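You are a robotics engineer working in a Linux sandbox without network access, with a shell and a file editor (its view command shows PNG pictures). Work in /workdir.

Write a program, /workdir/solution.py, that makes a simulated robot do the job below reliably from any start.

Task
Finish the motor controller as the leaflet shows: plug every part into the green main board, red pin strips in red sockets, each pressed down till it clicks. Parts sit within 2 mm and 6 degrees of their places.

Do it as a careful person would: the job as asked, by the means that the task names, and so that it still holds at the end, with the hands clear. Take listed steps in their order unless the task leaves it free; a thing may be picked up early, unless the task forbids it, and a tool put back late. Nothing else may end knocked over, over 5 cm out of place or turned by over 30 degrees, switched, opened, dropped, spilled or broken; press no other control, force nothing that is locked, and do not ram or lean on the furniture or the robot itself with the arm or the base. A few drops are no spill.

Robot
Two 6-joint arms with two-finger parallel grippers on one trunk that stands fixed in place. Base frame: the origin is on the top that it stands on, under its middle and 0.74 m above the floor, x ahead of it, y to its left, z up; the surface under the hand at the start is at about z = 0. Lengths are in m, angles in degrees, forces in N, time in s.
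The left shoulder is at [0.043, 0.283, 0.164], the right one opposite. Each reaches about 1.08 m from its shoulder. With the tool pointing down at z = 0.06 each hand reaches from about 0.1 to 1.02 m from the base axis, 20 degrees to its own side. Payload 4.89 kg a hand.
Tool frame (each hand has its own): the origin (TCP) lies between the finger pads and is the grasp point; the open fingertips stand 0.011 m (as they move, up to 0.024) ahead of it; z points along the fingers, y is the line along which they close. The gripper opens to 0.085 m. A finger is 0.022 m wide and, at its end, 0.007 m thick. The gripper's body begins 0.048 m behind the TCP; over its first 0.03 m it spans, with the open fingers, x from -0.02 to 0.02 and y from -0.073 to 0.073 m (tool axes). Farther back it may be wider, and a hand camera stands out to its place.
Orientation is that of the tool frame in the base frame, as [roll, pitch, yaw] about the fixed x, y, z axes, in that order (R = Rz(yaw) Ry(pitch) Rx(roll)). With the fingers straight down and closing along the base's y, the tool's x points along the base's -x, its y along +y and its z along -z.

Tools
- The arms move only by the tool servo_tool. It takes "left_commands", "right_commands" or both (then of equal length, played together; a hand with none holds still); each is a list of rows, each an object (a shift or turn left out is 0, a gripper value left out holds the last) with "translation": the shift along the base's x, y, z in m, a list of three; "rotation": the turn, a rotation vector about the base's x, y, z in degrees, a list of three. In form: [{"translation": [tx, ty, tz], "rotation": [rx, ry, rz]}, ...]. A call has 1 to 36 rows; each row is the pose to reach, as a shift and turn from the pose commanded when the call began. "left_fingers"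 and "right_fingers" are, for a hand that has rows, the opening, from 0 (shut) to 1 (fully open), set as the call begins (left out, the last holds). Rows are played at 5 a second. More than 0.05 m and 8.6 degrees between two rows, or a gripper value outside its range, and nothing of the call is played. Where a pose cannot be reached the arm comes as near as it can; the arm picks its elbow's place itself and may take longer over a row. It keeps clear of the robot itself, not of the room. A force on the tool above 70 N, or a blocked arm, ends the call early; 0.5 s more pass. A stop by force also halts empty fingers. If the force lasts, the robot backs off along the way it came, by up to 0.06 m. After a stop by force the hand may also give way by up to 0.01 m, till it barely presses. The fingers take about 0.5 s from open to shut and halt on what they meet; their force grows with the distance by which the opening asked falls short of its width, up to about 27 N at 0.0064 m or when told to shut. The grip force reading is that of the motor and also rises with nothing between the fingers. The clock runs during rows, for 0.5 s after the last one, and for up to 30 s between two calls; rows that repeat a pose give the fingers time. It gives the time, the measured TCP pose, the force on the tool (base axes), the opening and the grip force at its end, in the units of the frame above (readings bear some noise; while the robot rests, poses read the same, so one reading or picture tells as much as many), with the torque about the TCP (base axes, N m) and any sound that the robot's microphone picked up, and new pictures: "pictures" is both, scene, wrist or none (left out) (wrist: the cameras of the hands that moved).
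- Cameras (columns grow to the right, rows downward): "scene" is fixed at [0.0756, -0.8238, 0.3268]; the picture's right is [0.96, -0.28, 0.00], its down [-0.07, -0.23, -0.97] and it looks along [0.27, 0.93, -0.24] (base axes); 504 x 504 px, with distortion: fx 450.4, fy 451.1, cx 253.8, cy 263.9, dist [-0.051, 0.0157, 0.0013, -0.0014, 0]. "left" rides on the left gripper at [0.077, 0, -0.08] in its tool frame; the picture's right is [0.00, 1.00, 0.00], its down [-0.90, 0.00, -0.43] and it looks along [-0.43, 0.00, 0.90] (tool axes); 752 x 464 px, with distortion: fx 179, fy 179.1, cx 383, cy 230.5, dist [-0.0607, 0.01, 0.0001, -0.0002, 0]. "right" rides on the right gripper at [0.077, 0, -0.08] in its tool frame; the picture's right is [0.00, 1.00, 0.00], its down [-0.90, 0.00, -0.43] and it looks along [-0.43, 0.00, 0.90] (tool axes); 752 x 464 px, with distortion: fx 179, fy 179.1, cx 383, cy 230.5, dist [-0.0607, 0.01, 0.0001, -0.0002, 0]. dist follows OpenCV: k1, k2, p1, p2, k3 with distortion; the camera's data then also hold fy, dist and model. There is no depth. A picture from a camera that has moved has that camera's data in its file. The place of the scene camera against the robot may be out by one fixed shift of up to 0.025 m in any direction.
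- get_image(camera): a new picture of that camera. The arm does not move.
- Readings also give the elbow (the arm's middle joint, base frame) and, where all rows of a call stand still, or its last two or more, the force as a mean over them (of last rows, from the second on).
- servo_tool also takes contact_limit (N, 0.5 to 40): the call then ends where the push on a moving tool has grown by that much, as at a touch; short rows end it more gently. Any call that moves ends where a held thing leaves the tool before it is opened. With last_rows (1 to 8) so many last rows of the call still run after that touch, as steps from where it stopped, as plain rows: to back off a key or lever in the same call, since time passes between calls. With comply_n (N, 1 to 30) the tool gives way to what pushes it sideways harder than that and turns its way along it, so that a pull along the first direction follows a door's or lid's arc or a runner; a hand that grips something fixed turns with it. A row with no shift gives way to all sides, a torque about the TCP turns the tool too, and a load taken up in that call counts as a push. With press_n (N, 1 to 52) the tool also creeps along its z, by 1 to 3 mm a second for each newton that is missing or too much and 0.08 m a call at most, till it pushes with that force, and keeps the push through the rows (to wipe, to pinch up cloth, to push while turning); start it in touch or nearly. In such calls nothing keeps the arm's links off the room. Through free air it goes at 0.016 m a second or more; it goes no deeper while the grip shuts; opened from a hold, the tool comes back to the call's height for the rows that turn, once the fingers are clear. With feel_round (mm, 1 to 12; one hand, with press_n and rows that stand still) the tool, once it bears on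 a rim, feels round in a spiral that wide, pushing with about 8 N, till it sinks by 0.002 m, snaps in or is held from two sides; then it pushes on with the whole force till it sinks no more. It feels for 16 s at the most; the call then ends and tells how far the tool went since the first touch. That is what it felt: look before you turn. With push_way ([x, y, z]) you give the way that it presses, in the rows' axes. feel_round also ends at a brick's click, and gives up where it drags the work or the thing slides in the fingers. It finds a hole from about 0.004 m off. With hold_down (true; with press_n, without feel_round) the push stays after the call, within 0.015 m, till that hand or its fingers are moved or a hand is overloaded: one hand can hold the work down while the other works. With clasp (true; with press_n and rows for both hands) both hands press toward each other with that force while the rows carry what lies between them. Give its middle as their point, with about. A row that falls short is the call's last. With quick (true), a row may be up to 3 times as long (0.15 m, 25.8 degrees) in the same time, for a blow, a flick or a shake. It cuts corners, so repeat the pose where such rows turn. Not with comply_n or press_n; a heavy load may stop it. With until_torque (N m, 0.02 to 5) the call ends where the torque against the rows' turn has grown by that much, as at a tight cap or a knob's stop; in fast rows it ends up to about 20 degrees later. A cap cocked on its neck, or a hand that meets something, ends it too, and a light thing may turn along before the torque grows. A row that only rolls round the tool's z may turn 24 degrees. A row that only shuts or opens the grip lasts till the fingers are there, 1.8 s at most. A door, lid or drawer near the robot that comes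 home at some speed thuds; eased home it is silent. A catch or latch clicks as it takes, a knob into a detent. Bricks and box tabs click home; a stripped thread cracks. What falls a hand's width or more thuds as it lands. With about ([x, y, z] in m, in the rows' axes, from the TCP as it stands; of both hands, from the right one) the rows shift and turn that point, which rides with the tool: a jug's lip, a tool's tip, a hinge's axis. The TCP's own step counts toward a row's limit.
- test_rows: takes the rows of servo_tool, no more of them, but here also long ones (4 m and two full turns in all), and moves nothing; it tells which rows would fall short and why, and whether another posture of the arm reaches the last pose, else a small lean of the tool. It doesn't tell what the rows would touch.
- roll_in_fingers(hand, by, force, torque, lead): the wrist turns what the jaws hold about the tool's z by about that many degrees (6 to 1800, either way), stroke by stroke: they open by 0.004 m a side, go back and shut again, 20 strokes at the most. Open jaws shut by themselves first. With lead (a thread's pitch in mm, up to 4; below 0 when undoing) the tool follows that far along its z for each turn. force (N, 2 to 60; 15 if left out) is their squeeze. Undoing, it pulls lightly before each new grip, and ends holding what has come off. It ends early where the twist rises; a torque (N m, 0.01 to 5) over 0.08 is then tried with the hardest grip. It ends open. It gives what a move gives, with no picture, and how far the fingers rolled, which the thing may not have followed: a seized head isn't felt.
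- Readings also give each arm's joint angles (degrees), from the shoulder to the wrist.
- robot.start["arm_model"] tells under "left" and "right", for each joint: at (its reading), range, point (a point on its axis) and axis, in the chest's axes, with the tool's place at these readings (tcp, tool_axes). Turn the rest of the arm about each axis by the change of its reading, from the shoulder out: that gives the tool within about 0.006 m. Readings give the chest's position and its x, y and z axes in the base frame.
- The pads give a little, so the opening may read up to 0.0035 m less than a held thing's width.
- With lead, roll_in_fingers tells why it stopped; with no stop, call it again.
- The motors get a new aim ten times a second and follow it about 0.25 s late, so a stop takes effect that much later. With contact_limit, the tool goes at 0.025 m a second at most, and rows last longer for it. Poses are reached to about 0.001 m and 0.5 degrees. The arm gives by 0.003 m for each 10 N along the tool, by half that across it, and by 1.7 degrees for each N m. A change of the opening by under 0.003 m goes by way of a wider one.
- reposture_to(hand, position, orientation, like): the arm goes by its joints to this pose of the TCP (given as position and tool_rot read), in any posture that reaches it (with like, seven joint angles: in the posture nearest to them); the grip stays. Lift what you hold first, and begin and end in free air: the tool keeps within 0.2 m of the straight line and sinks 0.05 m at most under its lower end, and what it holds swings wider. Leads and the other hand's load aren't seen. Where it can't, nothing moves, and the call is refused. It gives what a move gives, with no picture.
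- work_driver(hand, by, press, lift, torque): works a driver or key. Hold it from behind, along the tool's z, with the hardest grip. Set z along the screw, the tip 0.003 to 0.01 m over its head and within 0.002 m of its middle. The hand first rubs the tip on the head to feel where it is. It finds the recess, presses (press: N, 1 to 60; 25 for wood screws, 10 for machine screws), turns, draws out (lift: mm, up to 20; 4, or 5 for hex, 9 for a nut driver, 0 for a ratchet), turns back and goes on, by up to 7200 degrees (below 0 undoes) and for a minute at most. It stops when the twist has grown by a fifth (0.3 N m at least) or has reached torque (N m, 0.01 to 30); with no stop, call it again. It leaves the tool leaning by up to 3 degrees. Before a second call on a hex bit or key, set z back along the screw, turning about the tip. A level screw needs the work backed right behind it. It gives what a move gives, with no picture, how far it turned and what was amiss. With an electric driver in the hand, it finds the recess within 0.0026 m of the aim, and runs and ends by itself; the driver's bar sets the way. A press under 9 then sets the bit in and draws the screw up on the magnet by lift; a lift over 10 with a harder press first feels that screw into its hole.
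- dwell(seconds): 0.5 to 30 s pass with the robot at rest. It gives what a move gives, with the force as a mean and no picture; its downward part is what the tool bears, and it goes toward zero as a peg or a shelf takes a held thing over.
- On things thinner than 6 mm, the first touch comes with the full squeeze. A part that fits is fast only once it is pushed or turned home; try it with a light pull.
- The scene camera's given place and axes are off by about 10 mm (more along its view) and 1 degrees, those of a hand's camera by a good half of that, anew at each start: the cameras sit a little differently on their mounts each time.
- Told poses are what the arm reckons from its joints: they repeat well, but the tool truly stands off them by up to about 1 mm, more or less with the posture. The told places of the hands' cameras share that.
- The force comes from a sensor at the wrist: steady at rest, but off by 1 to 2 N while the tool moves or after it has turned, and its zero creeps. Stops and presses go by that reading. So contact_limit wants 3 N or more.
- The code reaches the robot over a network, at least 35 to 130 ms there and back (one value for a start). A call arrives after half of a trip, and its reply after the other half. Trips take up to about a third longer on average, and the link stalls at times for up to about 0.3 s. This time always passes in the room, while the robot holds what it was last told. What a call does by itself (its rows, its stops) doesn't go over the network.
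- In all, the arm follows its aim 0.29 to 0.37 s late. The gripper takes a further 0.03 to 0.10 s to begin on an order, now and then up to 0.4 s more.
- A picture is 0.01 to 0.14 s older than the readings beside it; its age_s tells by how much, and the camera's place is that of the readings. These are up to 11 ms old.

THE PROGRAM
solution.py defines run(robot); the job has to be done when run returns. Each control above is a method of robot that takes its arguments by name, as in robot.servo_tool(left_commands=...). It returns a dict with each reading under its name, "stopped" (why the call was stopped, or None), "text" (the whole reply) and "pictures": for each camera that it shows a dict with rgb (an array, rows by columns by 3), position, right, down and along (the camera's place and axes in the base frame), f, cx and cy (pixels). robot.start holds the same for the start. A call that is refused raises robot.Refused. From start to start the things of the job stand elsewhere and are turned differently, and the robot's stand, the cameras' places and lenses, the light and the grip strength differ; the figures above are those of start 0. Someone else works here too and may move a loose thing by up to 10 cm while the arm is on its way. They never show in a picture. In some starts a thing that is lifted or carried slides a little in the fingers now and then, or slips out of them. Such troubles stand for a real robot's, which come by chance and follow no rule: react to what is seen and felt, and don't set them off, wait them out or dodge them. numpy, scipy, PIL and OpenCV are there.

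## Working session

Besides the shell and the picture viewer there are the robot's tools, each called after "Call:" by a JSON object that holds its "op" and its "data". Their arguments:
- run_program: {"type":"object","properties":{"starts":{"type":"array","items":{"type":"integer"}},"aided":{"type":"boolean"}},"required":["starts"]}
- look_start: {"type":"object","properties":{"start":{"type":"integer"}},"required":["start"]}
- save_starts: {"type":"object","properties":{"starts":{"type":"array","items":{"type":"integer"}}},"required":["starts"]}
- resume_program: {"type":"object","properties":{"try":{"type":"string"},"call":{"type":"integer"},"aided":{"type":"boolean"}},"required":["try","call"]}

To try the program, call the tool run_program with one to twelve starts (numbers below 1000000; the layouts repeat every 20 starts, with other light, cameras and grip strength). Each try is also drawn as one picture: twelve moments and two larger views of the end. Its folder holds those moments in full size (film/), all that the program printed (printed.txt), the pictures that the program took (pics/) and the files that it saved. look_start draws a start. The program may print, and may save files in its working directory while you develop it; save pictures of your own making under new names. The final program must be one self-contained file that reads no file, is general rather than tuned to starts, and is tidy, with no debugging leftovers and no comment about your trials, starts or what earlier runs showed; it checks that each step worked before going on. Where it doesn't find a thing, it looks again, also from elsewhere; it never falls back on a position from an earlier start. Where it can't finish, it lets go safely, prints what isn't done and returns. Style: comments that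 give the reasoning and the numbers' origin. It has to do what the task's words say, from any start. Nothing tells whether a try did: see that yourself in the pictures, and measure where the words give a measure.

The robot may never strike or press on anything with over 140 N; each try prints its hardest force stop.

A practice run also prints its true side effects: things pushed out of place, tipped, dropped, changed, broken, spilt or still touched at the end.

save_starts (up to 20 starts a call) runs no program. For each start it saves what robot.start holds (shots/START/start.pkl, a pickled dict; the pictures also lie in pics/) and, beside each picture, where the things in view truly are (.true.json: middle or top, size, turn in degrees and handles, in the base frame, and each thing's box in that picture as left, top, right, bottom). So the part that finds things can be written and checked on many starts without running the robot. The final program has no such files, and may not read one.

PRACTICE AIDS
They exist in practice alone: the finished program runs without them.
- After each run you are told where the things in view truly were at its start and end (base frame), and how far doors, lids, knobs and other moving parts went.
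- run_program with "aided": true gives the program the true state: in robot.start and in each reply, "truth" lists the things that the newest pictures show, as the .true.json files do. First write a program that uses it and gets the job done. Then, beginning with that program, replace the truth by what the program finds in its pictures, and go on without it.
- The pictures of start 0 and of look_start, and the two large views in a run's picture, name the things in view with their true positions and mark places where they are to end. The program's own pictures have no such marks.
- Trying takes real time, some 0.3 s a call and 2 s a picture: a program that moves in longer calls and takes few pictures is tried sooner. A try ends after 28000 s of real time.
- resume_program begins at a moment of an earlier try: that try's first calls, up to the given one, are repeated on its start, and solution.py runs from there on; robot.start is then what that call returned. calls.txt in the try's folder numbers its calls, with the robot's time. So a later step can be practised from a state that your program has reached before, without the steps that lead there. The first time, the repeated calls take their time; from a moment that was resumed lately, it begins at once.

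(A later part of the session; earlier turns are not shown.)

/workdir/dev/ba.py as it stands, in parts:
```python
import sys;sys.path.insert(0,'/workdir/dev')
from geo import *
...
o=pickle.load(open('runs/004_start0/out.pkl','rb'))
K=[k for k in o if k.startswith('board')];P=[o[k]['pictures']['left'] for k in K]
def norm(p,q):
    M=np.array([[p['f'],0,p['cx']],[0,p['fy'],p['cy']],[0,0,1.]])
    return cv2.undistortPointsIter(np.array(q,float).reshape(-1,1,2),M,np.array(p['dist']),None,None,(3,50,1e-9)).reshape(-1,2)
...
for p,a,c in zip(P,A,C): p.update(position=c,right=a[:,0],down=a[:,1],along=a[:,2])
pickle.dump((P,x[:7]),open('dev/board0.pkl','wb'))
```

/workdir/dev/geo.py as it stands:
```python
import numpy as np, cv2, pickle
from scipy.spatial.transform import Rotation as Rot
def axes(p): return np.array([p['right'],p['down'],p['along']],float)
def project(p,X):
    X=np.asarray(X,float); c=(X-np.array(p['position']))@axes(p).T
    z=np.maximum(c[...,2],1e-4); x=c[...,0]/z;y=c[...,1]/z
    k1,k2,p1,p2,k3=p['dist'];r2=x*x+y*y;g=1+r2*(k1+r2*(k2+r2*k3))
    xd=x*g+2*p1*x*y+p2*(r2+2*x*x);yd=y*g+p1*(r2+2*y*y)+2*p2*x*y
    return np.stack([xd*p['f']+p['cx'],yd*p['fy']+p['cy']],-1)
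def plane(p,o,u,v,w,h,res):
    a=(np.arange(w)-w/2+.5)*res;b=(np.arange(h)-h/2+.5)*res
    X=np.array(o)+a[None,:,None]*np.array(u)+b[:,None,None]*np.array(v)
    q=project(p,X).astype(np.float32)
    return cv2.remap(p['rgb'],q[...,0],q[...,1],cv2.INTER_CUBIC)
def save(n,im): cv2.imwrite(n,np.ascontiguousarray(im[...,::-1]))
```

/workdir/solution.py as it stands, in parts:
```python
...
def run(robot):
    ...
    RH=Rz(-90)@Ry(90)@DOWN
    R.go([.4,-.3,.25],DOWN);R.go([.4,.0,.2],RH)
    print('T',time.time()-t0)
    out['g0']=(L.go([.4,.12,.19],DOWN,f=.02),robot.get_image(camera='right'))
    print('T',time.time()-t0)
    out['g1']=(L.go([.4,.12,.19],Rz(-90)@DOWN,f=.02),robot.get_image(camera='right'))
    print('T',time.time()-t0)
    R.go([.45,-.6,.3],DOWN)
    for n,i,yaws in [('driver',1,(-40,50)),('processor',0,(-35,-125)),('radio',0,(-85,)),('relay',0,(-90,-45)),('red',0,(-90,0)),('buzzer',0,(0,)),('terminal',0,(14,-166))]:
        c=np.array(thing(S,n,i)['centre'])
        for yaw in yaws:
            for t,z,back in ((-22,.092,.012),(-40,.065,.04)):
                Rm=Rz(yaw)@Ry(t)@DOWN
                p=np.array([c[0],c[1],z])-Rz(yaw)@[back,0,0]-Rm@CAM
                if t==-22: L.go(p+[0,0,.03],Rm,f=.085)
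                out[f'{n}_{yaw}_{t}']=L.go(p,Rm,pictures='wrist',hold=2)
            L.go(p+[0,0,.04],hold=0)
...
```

View /tmp/a.png

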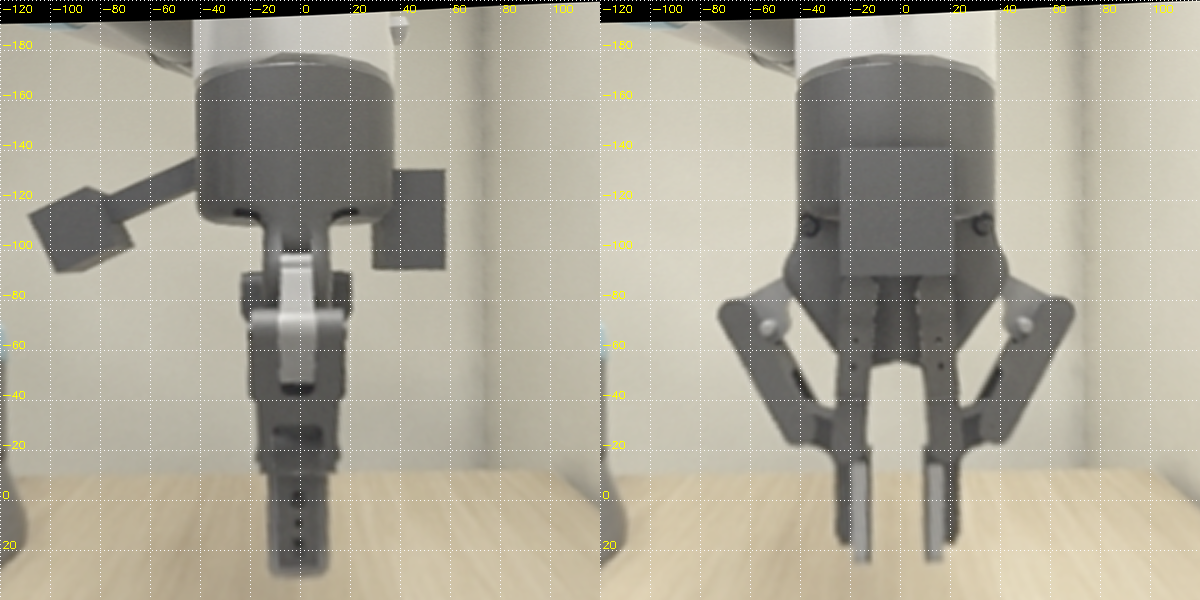

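```bash
cd /workdir; cat > /tmp/a.py <<'E'
import sys;sys.path.insert(0,'/workdir/dev')
from geo import *
o=pickle.load(open('runs/006_start0/out.pkl','rb'));_,x=pickle.load(open('dev/board0.pkl','rb'))
def cal(p):
    A=axes(p).T;p['position']=p['position']+A@x[:3];A=A@Rot.from_rotvec(x[3:6]).as_matrix();p.update(right=A[:,0],down=A[:,1],along=A[:,2]);return p
C=dict(driver=[.23,.122,.019],processor=[.46,.015,.015],radio=[.474,.11,.015],relay=[.396,.078,.016],buzzer=[.327,-.235,.017],terminal=[.207,-.314,.019])
Y=dict(driver=49,processor=55,radio=95,relay=-180)
def grid(im,res):
    im=im.copy();h,w=im.shape[:2]
    for X in range(-25,26,5):
        c=int(X/res+w/2)
        if 0<=c<w: im[::6,c]=255;cv2.putText(im,str(X),(c+2,12),0,.35,(255,255,0))
        r=int(-X/res+h/2)
        if 0<=r<h: im[r,::6]=255;cv2.putText(im,str(X),(2,r-2),0,.35,(255,255,0))
    return im
I=[]
for k,z,w in (('driver_-40_-22',.018,300),('processor_-35_-22',.018,560),('radio_-85_-22',.018,330),('relay_-90_-22',.024,330)):
    n=k.split('_')[0];a=np.radians(Y[n]);u=np.array([np.cos(a),np.sin(a),0]);v=np.array([np.sin(a),-np.cos(a),0])
    I.append(grid(plane(cal(o[k]['pictures']['left']),C[n][:2]+[z],u,v,w,360,.0001),.1))
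top=np.hstack(I);I=[]
for k in ('driver_-40_-40','driver_50_-40','processor_-35_-40','radio_-85_-40','relay_-90_-40'):
    n=k.split('_')[0];p=cal(o[k]['pictures']['left']);d=np.array(C[n])-p['position'];d/=np.linalg.norm(d);u=np.cross(d,[0,0,1]);u/=np.linalg.norm(u)
    I.append(plane(p,C[n],u,np.cross(d,u),304,300,.00017 if n=='processor' else .00012))
save('/tmp/a.png',np.clip(np.vstack([top,np.hstack(I)])*1.5,0,255).astype(np.uint8))
E
python3 /tmp/a.py
```

```text
(no output)
```

View /tmp/a.png

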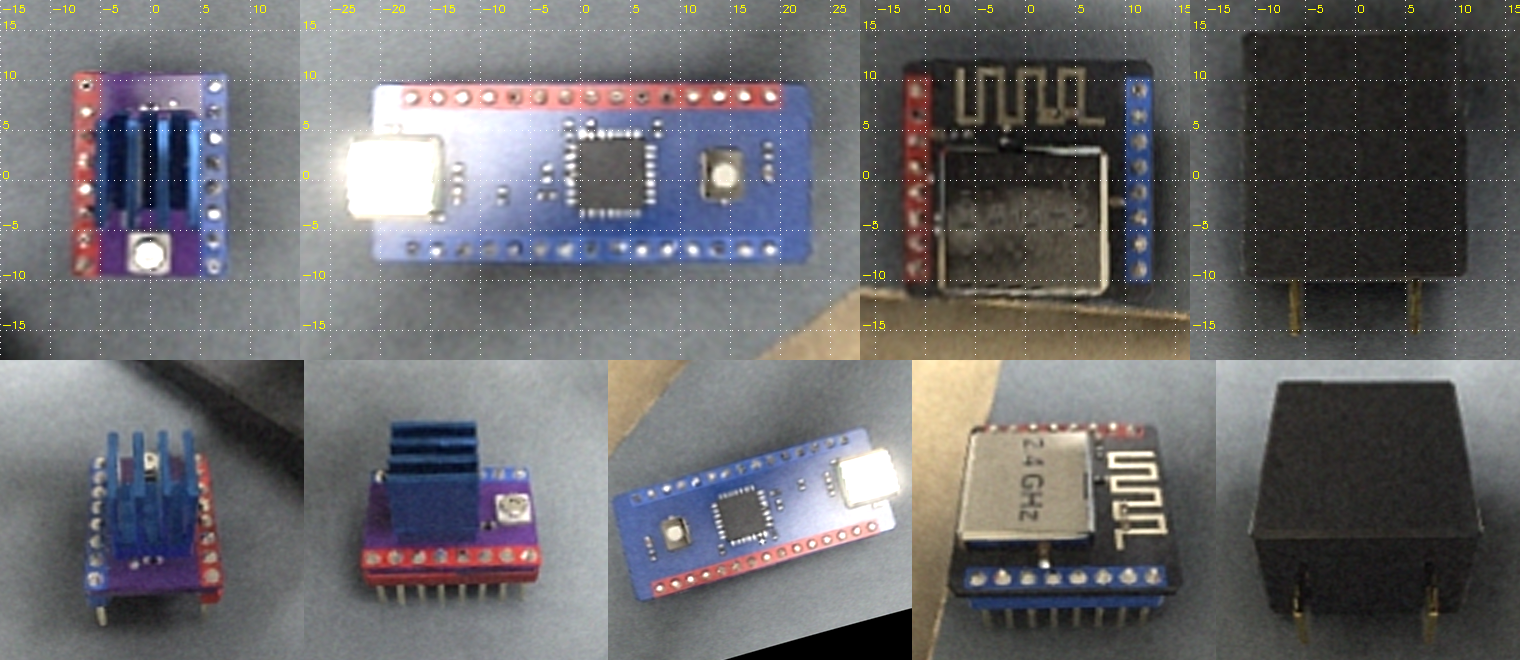

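```bash
mkdir -p /workdir/src; cd /workdir
cat > src/00_head.py <<'E'
import itertools
from dataclasses import dataclass, field

import cv2
import numpy as np
from scipy import ndimage
from scipy.optimize import least_squares
from scipy.spatial.transform import Rotation


# ------------------------------------------------------------------ poses
# Lengths are in mm and angles in degrees; a pose is a 4 x 4 matrix.

def pose(place=(0, 0, 0), axes=np.eye(3)):
    out = np.eye(4)
    out[:3, :3], out[:3, 3] = axes, place
    return out


def shift(x=0.0, y=0.0, z=0.0):
    return pose((x, y, z))


def turn(x=0.0, y=0.0, z=0.0):
    """The turn by a rotation vector."""
    return pose(axes=Rotation.from_rotvec([x, y, z], degrees=True).as_matrix())


def inv(T):
    return pose(-T[:3, 3] @ T[:3, :3], T[:3, :3].T)


def apply(T, points):
    return np.asarray(points, float) @ T[:3, :3].T + T[:3, 3]


def placed(T, place):
    """The pose with the axes of T at another place."""
    return pose(place, T[:3, :3])


def turn_between(A, B):
    """The rotation vector, in the outer frame, that takes A's axes to B's."""
    return Rotation.from_matrix(B[:3, :3] @ A[:3, :3].T).as_rotvec(degrees=True)


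def apart(A, B):
    """Distance and angle between two poses."""
    return np.linalg.norm(A[:3, 3] - B[:3, 3]), np.linalg.norm(turn_between(A, B))


def nudged(T, step):
    """T after a step (shift, rotation vector) in its own axes."""
    return T @ shift(*step[:3]) @ turn(*step[3:])


def step_between(A, B):
    """The step for which nudged(A, step) is B."""
    D = inv(A) @ B
    return np.r_[D[:3, 3], turn_between(np.eye(4), D)]


def swing(a, b):
    """The rotation vector of the least turn that takes direction a to b."""
    axis = np.cross(a, b)
    size = np.linalg.norm(axis)
    return axis / max(size, 1e-9) * np.degrees(np.arctan2(size, np.dot(a, b)))


def heading(T):
    return np.degrees(np.arctan2(T[1, 0], T[0, 0]))


def lean(T):
    """The angle of the pose's z from upright."""
    return np.degrees(np.arccos(np.clip(T[2, 2], -1, 1)))


def wrap(angle):
    return (angle + 180) % 360 - 180


UP = np.array([0.0, 0.0, 1.0])
DOWN = turn(y=180)      # the tool pointing down, its camera toward the robot


def tool_down(x, y, z, yaw=0.0):
    return shift(x, y, z) @ turn(z=yaw) @ DOWN


E
cat > dev/collect.py <<'E'
exec(open('/workdir/src/00_head.py').read())
import pickle,time
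class Arm:
    def __init__(s,robot,h):
        s.r=robot;s.h=h;s.sg=1 if h=='left' else -1;s.base=np.array([60,420.*s.sg]);s.aim=s.meas(robot.start)
    def meas(s,o): return pose(np.array(o[s.h+'_position'])*1e3,Rotation.from_euler('xyz',o[s.h+'_tool_rot'],degrees=True).as_matrix())
    def az(s,T):
        d=T[:2,3]-242*T[:2,2]-s.base
        return np.degrees(np.arctan2(d[1],d[0])+s.sg*np.arcsin(min(1,127/np.linalg.norm(d))))
    def co(s,T):
        v=swing(-UP,T[:3,2]);a=s.az(T)
        return np.r_[T[:3,3],v[:2],a+wrap(heading(inv(turn(*v))@T@DOWN)-a)]
    def rows(s,*way):
        c=s.co(s.aim);out=[]
        for T in way:
            e=s.co(T);d=e-c;n=int(max(np.linalg.norm(d[:3])/48,np.linalg.norm(d[3:])/8.3))+1
            for i in range(1,n+1):
                q=c+d*i/n;P=shift(*q[:3])@turn(*q[3:5])@turn(z=q[5])@DOWN
                out.append(dict(translation=((P-s.aim)[:3,3]/1e3).tolist(),rotation=turn_between(s.aim,P).tolist()))
            c=e
        return out
def go(robot,moves,**k):
    rows={a:a.rows(*w) for a,w in moves.items()};n=max(map(len,rows.values()))+1
    o=robot.servo_tool(**{a.h+'_commands':r+r[-1:]*(n-len(r)) for a,r in rows.items()},**k)
    for a,w in moves.items():
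        d,an=apart(w[-1],a.meas(o));a.aim=w[-1] if d<2 and an<.6 else a.meas(o)
        if d>=2: print('short',a.h,w[-1][:3,3],[l[:200] for l in o['text'].split('\n') if 'reach' in l or 'stop' in l])
    return o
def run(robot):
    t0=time.time()
    L,R=Arm(robot,'left'),Arm(robot,'right');out=dict(survey=[],left=[],right=[],parts=[])
    for x,y in ((520,140),(290,140),(330,370),(520,400)):
        out['survey'].append(go(robot,{a:[tool_down(x,y*a.sg,140)] for a in (L,R)},pictures='wrist',left_fingers=.4,right_fingers=.4))
    th={(t['name'],tuple(t['centre'])):t for o in out['survey'] for t in o['truth']}
    b=np.array([t for t in th.values() if 'main' in t['name']][0]['centre'])*1e3
    todo=[t for t in th.values() if not any(w in t['name'] for w in ('main','leaflet','mat'))]
    for a,other in ((L,R),(R,L)):
        for yaw in (-100,-10,70):
            T=turn(z=yaw*a.sg)@DOWN
            out[a.h].append(go(robot,{a:[placed(T,[b[0],b[1],90])@shift(x=-70)],other:[tool_down(420,other.sg*520,250)]},pictures='wrist'))
            out[a.h][-1]['pictures'].pop(other.h)
        def mine(t):
            c=np.array(t['centre'][:2])*1e3;own=L if c[1]>0 else R
            return (own is a)==(np.linalg.norm(c-own.base)>250)
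        for t in sorted(filter(mine,todo),key=lambda t:t['centre'][1]*a.sg):
            c=np.array(t['centre'])*1e3
            out['parts'].append((t,a.h,[go(robot,{a:[tool_down(c[0]+(15 if c[0]<480 else -10),c[1]+d*a.sg,75)]},pictures='wrist') for d in (-45,45)]))
        if a is L:
            go(robot,{a:[tool_down(420,400,200)]})
            if abs(b[0]-327)<1:
                for r in (170,190,210,230,250):
                    o=robot.test_rows(left_commands=a.rows(tool_down(60+r*.85,420-r*.527,100),tool_down(60+r*.85,420-r*.527,35)));print(r,o)
    pickle.dump(out,open('out.pkl','wb'));print('T',t0%1e4,time.time()-t0)
E
cp dev/collect.py solution.py
```

```text
(no output)
```

Call:
{"op": "run_program", "data": {"starts": [1,5,6,8,9,18], "aided": true}}

```text
start 1: the program ran to its end; ended at 65 s after 38 calls; force stops 0; side effects: none; picture: runs/007_start1/film.png
truly, at the start (base frame, m): green main board middle [0.327, 0.124, 0.021], turned -89.0 degrees; purple stepper driver middle [0.207, 0.259, 0.019], turned 10.0 degrees; purple stepper driver middle [0.278, 0.264, 0.019], turned 55.0 degrees; purple stepper driver middle [0.445, -0.019, 0.019], turned 166.0 degrees; purple stepper driver middle [0.475, 0.391, 0.019], turned -8.0 degrees; blue processor board middle [0.342, 0.428, 0.015], turned 127.0 degrees; black radio module middle [0.504, 0.209, 0.01], turned -180.0 degrees; black relay middle [0.263, -0.121, 0.016], turned 179.0 degrees; red blade fuse middle [0.197, -0.056, 0.01], turned 32.0 degrees; yellow blade fuse middle [0.37, -0.094, 0.01], turned 138.0 degrees; orange terminal block middle [0.216, 0.166, 0.019], turned -139.0 degrees; white buzzer middle [0.181, 0.043, 0.017], turned -42.0 degrees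; motor controller leaflet middle [0.609, 0.124, 0.133], turned -90.0 degrees; grey work mat middle [0.322, 0.124, 0.013], turned -89.0 degrees
truly, at the end (base frame, m): green main board middle [0.327, 0.124, 0.021], turned -89.0 degrees; purple stepper driver middle [0.207, 0.259, 0.019], turned 10.0 degrees; purple stepper driver middle [0.278, 0.264, 0.019], turned 55.0 degrees; purple stepper driver middle [0.445, -0.019, 0.019], turned 166.0 degrees; purple stepper driver middle [0.475, 0.391, 0.019], turned -8.0 degrees; blue processor board middle [0.342, 0.428, 0.015], turned 127.0 degrees; black radio module middle [0.504, 0.209, 0.01], turned -180.0 degrees; black relay middle [0.263, -0.121, 0.016], turned 179.0 degrees; red blade fuse middle [0.197, -0.056, 0.01], turned 32.0 degrees; yellow blade fuse middle [0.37, -0.094, 0.01], turned 138.0 degrees; orange terminal block middle [0.216, 0.166, 0.019], turned -139.0 degrees; white buzzer middle [0.181, 0.043, 0.017], turned -42.0 degrees; grey work mat middle [0.322, 0.124, 0.013], turned -89.0 degrees; motor controller leaflet middle [0.609, 0.124, 0.133], turned -90.0 degrees
e': 'green main board', 'centre': [0.327, 0.124, 0.021], 'size': [0.2, 0.144, 0.025], 'yaw': -89.0, 'tilt': 0, 'foot_top_z': [0.008, 0.033]}, {'name': 'purple stepper driver', 'centre': [0.207, 0.259, 0.019], 'size': [0.015, 0.02, 0.021], 'yaw': 10.0, 'tilt': 0, 'foot_top_z': [0.008, 0.029]}, {'name': 'purple stepper driver', 'centre': [0.278, 0.264, 0.019], 'size': [0.015, 0.02, 0.021], 'yaw': 55.0, 'tilt': 0, 'foot_top_z': [0.008, 0.029]}, {'name': 'purple stepper driver', 'centre': [0.445, -0.019, 0.019], 'size': [0.015, 0.02, 0.021], 'yaw': 166.0, 'tilt': 0, 'foot_top_z': [0.008, 0.029]}, {'name': 'purple stepper driver',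 'centre': [0.475, 0.391, 0.019], 'size': [0.015, 0.02, 0.021], 'yaw': -8.0, 'tilt': 0, 'foot_top_z': [0.008, 0.029]}, {'name': 'blue processor board', 'centre': [0.342, 0.428, 0.015], 'size': [0.046, 0.018, 0.014], 'yaw': 127.0, 'tilt': 0, 'foot_top_z': [0.008, 0.022]}, {'name': 'black radio module', 'centre': [0.504, 0.209, 0.01], 'size': [0.025, 0.024, 0.013], 'yaw': -180.0, 'tilt': 149, 'foot_top_z': [-0.002, 0.022]}, {'name': 'black relay', 'centre': [0.263, -0.121, 0.016], 'size': [0.023, 0.016, 0.031], 'yaw': 179.0, 'tilt': 90, 'foot_top_z': [0.008, 0.024]}, {'name': 'red blade fuse', 'centre': [0.197, -0.056, 0.01], 'size': [0.019, 0.005, 0.019], 'yaw': 32.0, 'tilt': 86, 'foot_top_z': [0.007, 0.014]}, {'name': 'yellow blade fuse', 'centre': [0.37, -0.094, 0.01], 'size': [0.019, 0.005, 0.019], 'yaw': 138.0, 'tilt': 86, 'foot_top_z': [0.007, 0.014]}, {'name': 'orange terminal block', 'centre': [0.216, 0.166, 0.019], 'size': [0.021, 0.013, 0.022], 'yaw': -139.0, 'tilt': 0, 'foot_top_z': [0.008, 0.03]}, {'name': 'white buzzer', 'centre': [0.181, 0.043, 0.017], 'size': [0.014, 0.014, 0.017], 'yaw': -42.0, 'tilt': 0, 'foot_top_z': [0.008, 0.025]}, {'name': 'motor controller leaflet', 'centre': [0.609, 0.124, 0.133], 'size': [0.42, 0.193, 0.265], 'yaw': -90.0, 'tilt': 0, 'foot_top_z': [0.0, 0.265]}, {'name': 'grey work mat', 'centre': [0.322, 0.124, 0.013], 'size': [0.68, 0.34, 0.026], 'yaw': -89.0, 'tilt': 0, 'foot_top_z': [0.0, 0.027]}], 'pictures': {}}
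short right [222. 304.  75.] ['right hand out of reach, approached as far as the arm can: row 6 (row 6: the arm would meet the other arm; short by 0.032 m and 8.0 degrees)']
short right [222. 214.  75.] ['right hand out of reach, approached as far as the arm can: row 1 (row 1: the arm would meet the other arm; short by 0.015 m and 8.0 degrees)']
T 7007.387647390366 96.40009045600891

start 5: the program ran to its end; ended at 65 s after 33 calls; force stops 0; side effects: none; picture: runs/007_start5/film.png
truly, at the start (base frame, m): green main board middle [0.372, 0.021, 0.021], turned -91.0 degrees; purple stepper driver middle [0.477, 0.267, 0.019], turned -168.0 degrees; purple stepper driver middle [0.502, 0.162, 0.019], turned -52.0 degrees; purple stepper driver middle [0.272, -0.042, 0.019], turned -154.0 degrees; purple stepper driver middle [0.468, 0.223, 0.019], turned -147.0 degrees; blue processor board middle [0.31, 0.281, 0.015], turned 11.0 degrees; black radio module middle [0.334, 0.22, 0.015], turned 142.0 degrees; black relay middle [0.552, 0.027, 0.012], turned -34.0 degrees; red blade fuse middle [0.327, -0.244, 0.01], turned -60.0 degrees; yellow blade fuse middle [0.43, -0.141, 0.029], turned -30.0 degrees; orange terminal block middle [0.494, -0.163, 0.019], turned 75.0 degrees; white buzzer middle [0.479, -0.227, 0.017], turned -85.0 degrees; motor controller leaflet middle [0.67, 0.041, 0.133], turned -90.0 degrees; grey work mat middle [0.367, 0.021, 0.013], turned -91.0 degrees
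truly, at the end (base frame, m): green main board middle [0.372, 0.021, 0.021], turned -91.0 degrees; purple stepper driver middle [0.477, 0.267, 0.019], turned -168.0 degrees; purple stepper driver middle [0.502, 0.162, 0.019], turned -52.0 degrees; purple stepper driver middle [0.272, -0.042, 0.019], turned -154.0 degrees; purple stepper driver middle [0.468, 0.223, 0.019], turned -147.0 degrees; blue processor board middle [0.31, 0.281, 0.015], turned 11.0 degrees; black radio module middle [0.334, 0.22, 0.015], turned 142.0 degrees; black relay middle [0.552, 0.027, 0.012], turned -34.0 degrees; red blade fuse middle [0.327, -0.244, 0.01], turned -60.0 degrees; yellow blade fuse middle [0.43, -0.141, 0.029], turned -30.0 degrees; orange terminal block middle [0.494, -0.163, 0.019], turned 75.0 degrees; white buzzer middle [0.479, -0.227, 0.017], turned -85.0 degrees; grey work mat middle [0.367, 0.021, 0.013], turned -91.0 degrees
T 6989.989523410797 98.33722472190857

start 6: the program ran to its end; ended at 63 s after 33 calls; force stops 0; side effects: none; picture: runs/007_start6/film.png
truly, at the start (base frame, m): green main board middle [0.337, -0.03, 0.021], turned -89.0 degrees; purple stepper driver middle [0.424, 0.307, 0.019], turned 79.0 degrees; purple stepper driver middle [0.449, 0.051, 0.019], turned 23.0 degrees; purple stepper driver middle [0.453, -0.117, 0.019], turned 66.0 degrees; purple stepper driver middle [0.361, 0.346, 0.01], turned 26.0 degrees; blue processor board middle [0.275, 0.207, 0.015], turned -16.0 degrees; black radio module middle [0.366, 0.167, 0.015], turned 17.0 degrees; black relay middle [0.174, -0.253, 0.024], turned 53.0 degrees; red blade fuse middle [0.215, -0.041, 0.01], turned -117.0 degrees; yellow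 blade fuse middle [0.224, -0.2, 0.01], turned -29.0 degrees; orange terminal block middle [0.251, -0.321, 0.019], turned 73.0 degrees; white buzzer middle [0.318, -0.329, 0.017], turned 97.0 degrees; motor controller leaflet middle [0.62, -0.02, 0.133], turned -90.0 degrees; grey work mat middle [0.332, -0.03, 0.013], turned -89.0 degrees
truly, at the end (base frame, m): green main board middle [0.337, -0.03, 0.021], turned -89.0 degrees; purple stepper driver middle [0.424, 0.307, 0.019], turned 79.0 degrees; purple stepper driver middle [0.449, 0.051, 0.019], turned 23.0 degrees; purple stepper driver middle [0.453, -0.117, 0.019], turned 66.0 degrees; purple stepper driver middle [0.361, 0.346, 0.01], turned 26.0 degrees; blue processor board middle [0.275, 0.207, 0.015], turned -16.0 degrees; black radio module middle [0.366, 0.167, 0.015], turned 17.0 degrees; black relay middle [0.174, -0.253, 0.024], turned 53.0 degrees; red blade fuse middle [0.215, -0.041, 0.01], turned -117.0 degrees; yellow blade fuse middle [0.224, -0.2, 0.01], turned -29.0 degrees; orange terminal block middle [0.251, -0.321, 0.019], turned 73.0 degrees; white buzzer middle [0.318, -0.329, 0.017], turned 97.0 degrees; grey work mat middle [0.332, -0.03, 0.013], turned -89.0 degrees
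short left [ 266. -366.   75.] ['left hand out of reach, approached as far as the arm can: row 6 (row 6: the arm would meet the other arm; short by 0.007 m and 1.0 degrees)']
short left [ 266. -276.   75.] ['left hand out of reach, approached as far as the arm can: row 1 (row 1: the arm would meet the other arm; short by 0.02 m and 8.0 degrees)']
short left [ 189. -298.   75.] ['left hand out of reach, approached as far as the arm can: row 1 (row 1: the arm would meet the other arm; short by 0.044 m and 8.0 degrees)']
short left [ 189. -208.   75.] ['left hand out of reach, approached as far as the arm can: row 1 (row 1: the arm would meet the other arm; short by 0.037 m and 8.0 degrees)']
T 6986.971720933914 94.81369423866272

start 8: the program ran to its end; ended at 63 s after 33 calls; force stops 0; side effects: none; picture: runs/007_start8/film.png
truly, at the start (base frame, m): green main board middle [0.321, -0.001, 0.021], turned -162.0 degrees; purple stepper driver middle [0.378, 0.343, 0.019], turned 62.0 degrees; purple stepper driver middle [0.474, 0.077, 0.019], turned 19.0 degrees; purple stepper driver middle [0.517, 0.173, 0.019], turned 6.0 degrees; purple stepper driver middle [0.48, 0.354, 0.019], turned -165.0 degrees; blue processor board middle [0.565, 0.366, 0.009], turned 120.0 degrees; black radio module middle [0.367, 0.25, 0.018], turned 43.0 degrees; black relay middle [0.293, -0.228, 0.024], turned -48.0 degrees; red blade fuse middle [0.508, -0.26, 0.01], turned -44.0 degrees; yellow blade fuse middle [0.221, -0.146, 0.01], turned 8.0 degrees; orange terminal block middle [0.285, -0.124, 0.019], turned -38.0 degrees; white buzzer middle [0.228, -0.232, 0.017], turned 57.0 degrees; motor controller leaflet middle [0.658, 0.05,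 0.133], turned -90.0 degrees; grey work mat middle [0.373, 0.03, 0.013], turned -90.0 degrees
truly, at the end (base frame, m): green main board middle [0.321, -0.001, 0.021], turned -162.0 degrees; purple stepper driver middle [0.378, 0.343, 0.019], turned 62.0 degrees; purple stepper driver middle [0.474, 0.077, 0.019], turned 19.0 degrees; purple stepper driver middle [0.517, 0.173, 0.019], turned 6.0 degrees; purple stepper driver middle [0.48, 0.354, 0.019], turned -165.0 degrees; blue processor board middle [0.565, 0.366, 0.009], turned 120.0 degrees; black radio module middle [0.367, 0.25, 0.018], turned 43.0 degrees; black relay middle [0.293, -0.228, 0.024], turned -48.0 degrees; red blade fuse middle [0.442, -0.261, 0.01], turned -68.0 degrees; yellow blade fuse middle [0.221, -0.146, 0.01], turned 8.0 degrees; orange terminal block middle [0.285, -0.124, 0.019], turned -38.0 degrees; white buzzer middle [0.228, -0.232, 0.017], turned 57.0 degrees; grey work mat middle [0.373, 0.03, 0.013], turned -90.0 degrees; motor controller leaflet middle [0.658, 0.05, 0.133], turned -90.0 degrees
T 6989.290436029434 96.30597591400146

start 9: the program ran to its end; ended at 61 s after 33 calls; force stops 0; side effects: none; picture: runs/007_start9/film.png
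truly, at the start (base frame, m): green main board middle [0.413, -0.072, 0.021], turned -111.0 degrees; purple stepper driver middle [0.524, 0.234, 0.019], turned 115.0 degrees; purple stepper driver middle [0.5, 0.114, 0.019], turned -47.0 degrees; purple stepper driver middle [0.361, 0.282, 0.011], turned 13.0 degrees; purple stepper driver middle [0.48, 0.32, 0.007], turned -33.0 degrees; blue processor board middle [0.404, 0.107, 0.015], turned -60.0 degrees; black radio module middle [0.175, -0.164, 0.007], turned 158.0 degrees; black relay middle [0.285, 0.032, 0.024], turned -105.0 degrees; red blade fuse middle [0.519, -0.248, 0.01], turned -66.0 degrees; yellow blade fuse middle [0.239, -0.07, 0.01], turned -162.0 degrees; orange terminal block middle [0.207, -0.236, 0.019], turned 58.0 degrees; white buzzer middle [0.369, -0.371, 0.017], turned 161.0 degrees; motor controller leaflet middle [0.661, -0.05, 0.133], turned -90.0 degrees; grey work mat middle [0.375, -0.07, 0.013], turned -90.0 degrees
truly, at the end (base frame, m): green main board middle [0.413, -0.072, 0.021], turned -111.0 degrees; purple stepper driver middle [0.524, 0.234, 0.019], turned 115.0 degrees; purple stepper driver middle [0.5, 0.114, 0.019], turned -47.0 degrees; purple stepper driver middle [0.361, 0.282, 0.011], turned 13.0 degrees; purple stepper driver middle [0.529, 0.346, 0.007], turned -36.0 degrees; blue processor board middle [0.404, 0.107, 0.015], turned -60.0 degrees; black radio module middle [0.175, -0.164, 0.007], turned 158.0 degrees; black relay middle [0.285, 0.032, 0.024], turned -105.0 degrees; red blade fuse middle [0.519, -0.248, 0.01], turned -66.0 degrees; yellow blade fuse middle [0.239, -0.07, 0.01], turned -162.0 degrees; orange terminal block middle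 [0.207, -0.236, 0.019], turned 58.0 degrees; white buzzer middle [0.369, -0.371, 0.017], turned 161.0 degrees; grey work mat middle [0.375, -0.07, 0.013], turned -90.0 degrees
short left [ 222. -281.   75.] ['left hand out of reach, approached as far as the arm can: row 7 (row 7: the arm would meet the other arm; short by 0.023 m and 5.0 degrees)']
short left [ 222. -191.   75.] ['left hand out of reach, approached as far as the arm can: row 1 (row 1: the arm would meet the other arm; short by 0.021 m and 7.0 degrees)']
T 6986.971233844757 94.57655358314514

start 18: the program ran to its end; ended at 63 s after 33 calls; force stops 0; side effects: none; picture: runs/007_start18/film.png
truly, at the start (base frame, m): green main board middle [0.237, -0.145, 0.021], turned 132.0 degrees; purple stepper driver middle [0.441, 0.067, 0.019], turned -110.0 degrees; purple stepper driver middle [0.323, 0.01, 0.019], turned -90.0 degrees; purple stepper driver middle [0.438, 0.266, 0.011], turned 70.0 degrees; purple stepper driver middle [0.421, 0.207, 0.019], turned 65.0 degrees; blue processor board middle [0.401, -0.059, 0.015], turned 136.0 degrees; black radio module middle [0.475, 0.208, 0.015], turned 116.0 degrees; black relay middle [0.314, -0.478, 0.012], turned -35.0 degrees; red blade fuse middle [0.462, -0.42, 0.01], turned -177.0 degrees; yellow blade fuse middle [0.476, -0.126, 0.01], turned -151.0 degrees; orange terminal block middle [0.427, -0.167, 0.019], turned -145.0 degrees; white buzzer middle [0.419, -0.113, 0.017], turned -48.0 degrees; motor controller leaflet middle [0.613, -0.096, 0.133], turned -92.0 degrees; grey work mat middle [0.325, -0.12, 0.013], turned -90.0 degrees
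truly, at the end (base frame, m): green main board middle [0.237, -0.145, 0.021], turned 132.0 degrees; purple stepper driver middle [0.441, 0.067, 0.019], turned -110.0 degrees; purple stepper driver middle [0.323, 0.01, 0.019], turned -90.0 degrees; purple stepper driver middle [0.438, 0.266, 0.011], turned 70.0 degrees; purple stepper driver middle [0.421, 0.207, 0.019], turned 65.0 degrees; blue processor board middle [0.401, -0.059, 0.015], turned 136.0 degrees; black radio module middle [0.475, 0.208, 0.015], turned 116.0 degrees; black relay middle [0.314, -0.478, 0.012], turned -35.0 degrees; red blade fuse middle [0.462, -0.42, 0.01], turned -177.0 degrees; yellow blade fuse middle [0.476, -0.126, 0.01], turned -151.0 degrees; orange terminal block middle [0.427, -0.167, 0.019], turned -145.0 degrees; white buzzer middle [0.419, -0.113, 0.017], turned -48.0 degrees; grey work mat middle [0.325, -0.12, 0.013], turned -90.0 degrees
short left [ 224.84462756 -213.93654271   90.        ] ['left hand out of reach, approached as far as the arm can: row 15 (row 15: the arm would meet the other arm; short by 0.01 m and 1.0 degrees)']
T 7009.520673751831 94.55716490745544
```

```bash
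cd /workdir; cut -c1-420 runs/007_start1/printed.txt | head -5
cat > /tmp/a.py <<'E'
import sys;sys.path.insert(0,'/workdir/dev')
from geo import *
I=[]
for s in (1,5,6,8,9,18):
    o=pickle.load(open(f'runs/007_start{s}/out.pkl','rb'))
    res=.0016;w,h=720,370
    a=(np.arange(w)-w/2+.5)*res;b=(np.arange(h)-h/2+.5)*res
    X=np.array([.37,0,.008])+a[None,:,None]*np.array([0,1,0])+b[:,None,None]*np.array([1,0,0])
    best=np.full((h,w),9.);im=np.zeros((h,w,3),np.uint8)
    for r in o['survey']:
        for p in r['pictures'].values():
            q=project(p,X);d=np.linalg.norm(X-p['position'],axis=2);d[(q[...,1]>265)|(q[...,1]<0)]=9
            m=d<best;best[m]=d[m];im[m]=plane(p,[.37,0,.008],[0,1,0],[1,0,0],w,h,res)[m]
    I.append(im)
save('/tmp/a.png',np.vstack([np.hstack(I[i:i+2]) for i in (0,2,4)]))
E
python3 /tmp/a.py
```

```text
170 {'stopped': None, 'text': "left hand would fall short: row 5, 6, 7, 8 (row 5: the arm would meet the robot's body; short by 0.017 m and 0.0 degrees; no clear posture reaches the last pose from here; it does with the tool turned by [0.0, 30.0, 0.0] degrees about the base axes)", 'left hand would fall short': "row 5, 6, 7, 8 (row 5: the arm would meet the robot's body; short by 0.017 m and 0.0 degrees; no clear pos
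190 {'stopped': None, 'text': "left hand would fall short: row 5, 6, 7 (row 5: the arm would meet the robot's body; short by 0.04 m and 0.0 degrees; no clear posture reaches the last pose from here; it does with the tool turned by [11.0, 11.0, 0.0] degrees about the base axes)", 'left hand would fall short': "row 5, 6, 7 (row 5: the arm would meet the robot's body; short by 0.04 m and 0.0 degrees; no clear posture re
210 {'stopped': None, 'text': "left hand would fall short: row 5, 6, 7 (row 5: the arm would meet the robot's body; short by 0.016 m and 0.0 degrees; no clear posture reaches the last pose from here; it does with the tool turned by [0.0, 15.0, 0.0] degrees about the base axes)", 'left hand would fall short': "row 5, 6, 7 (row 5: the arm would meet the robot's body; short by 0.016 m and 0.0 degrees; no clear posture r
230 {'stopped': None, 'text': "left hand would fall short: row 7 (row 7: the arm would meet the robot's body; short by 0.014 m and 0.0 degrees; no clear posture reaches the last pose from here; it does with the tool turned by [-11.0, 11.0, 0.0] degrees about the base axes)", 'left hand would fall short': "row 7 (row 7: the arm would meet the robot's body; short by 0.014 m and 0.0 degrees; no clear posture reaches the
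250 {'stopped': None, 'text': 'every row is in reach', 'every row is in reach': '', 'truth': [{'name': 'green main board', 'centre': [0.327, 0.124, 0.021], 'size': [0.2, 0.144, 0.025], 'yaw': -89.0, 'tilt': 0, 'foot_top_z': [0.008, 0.033]}, {'name': 'purple stepper driver', 'centre': [0.207, 0.259, 0.019], 'size': [0.015, 0.02, 0.021], 'yaw': 10.0, 'tilt': 0, 'foot_top_z': [0.008, 0.029]}, {'name': 'purple stepper dr
```

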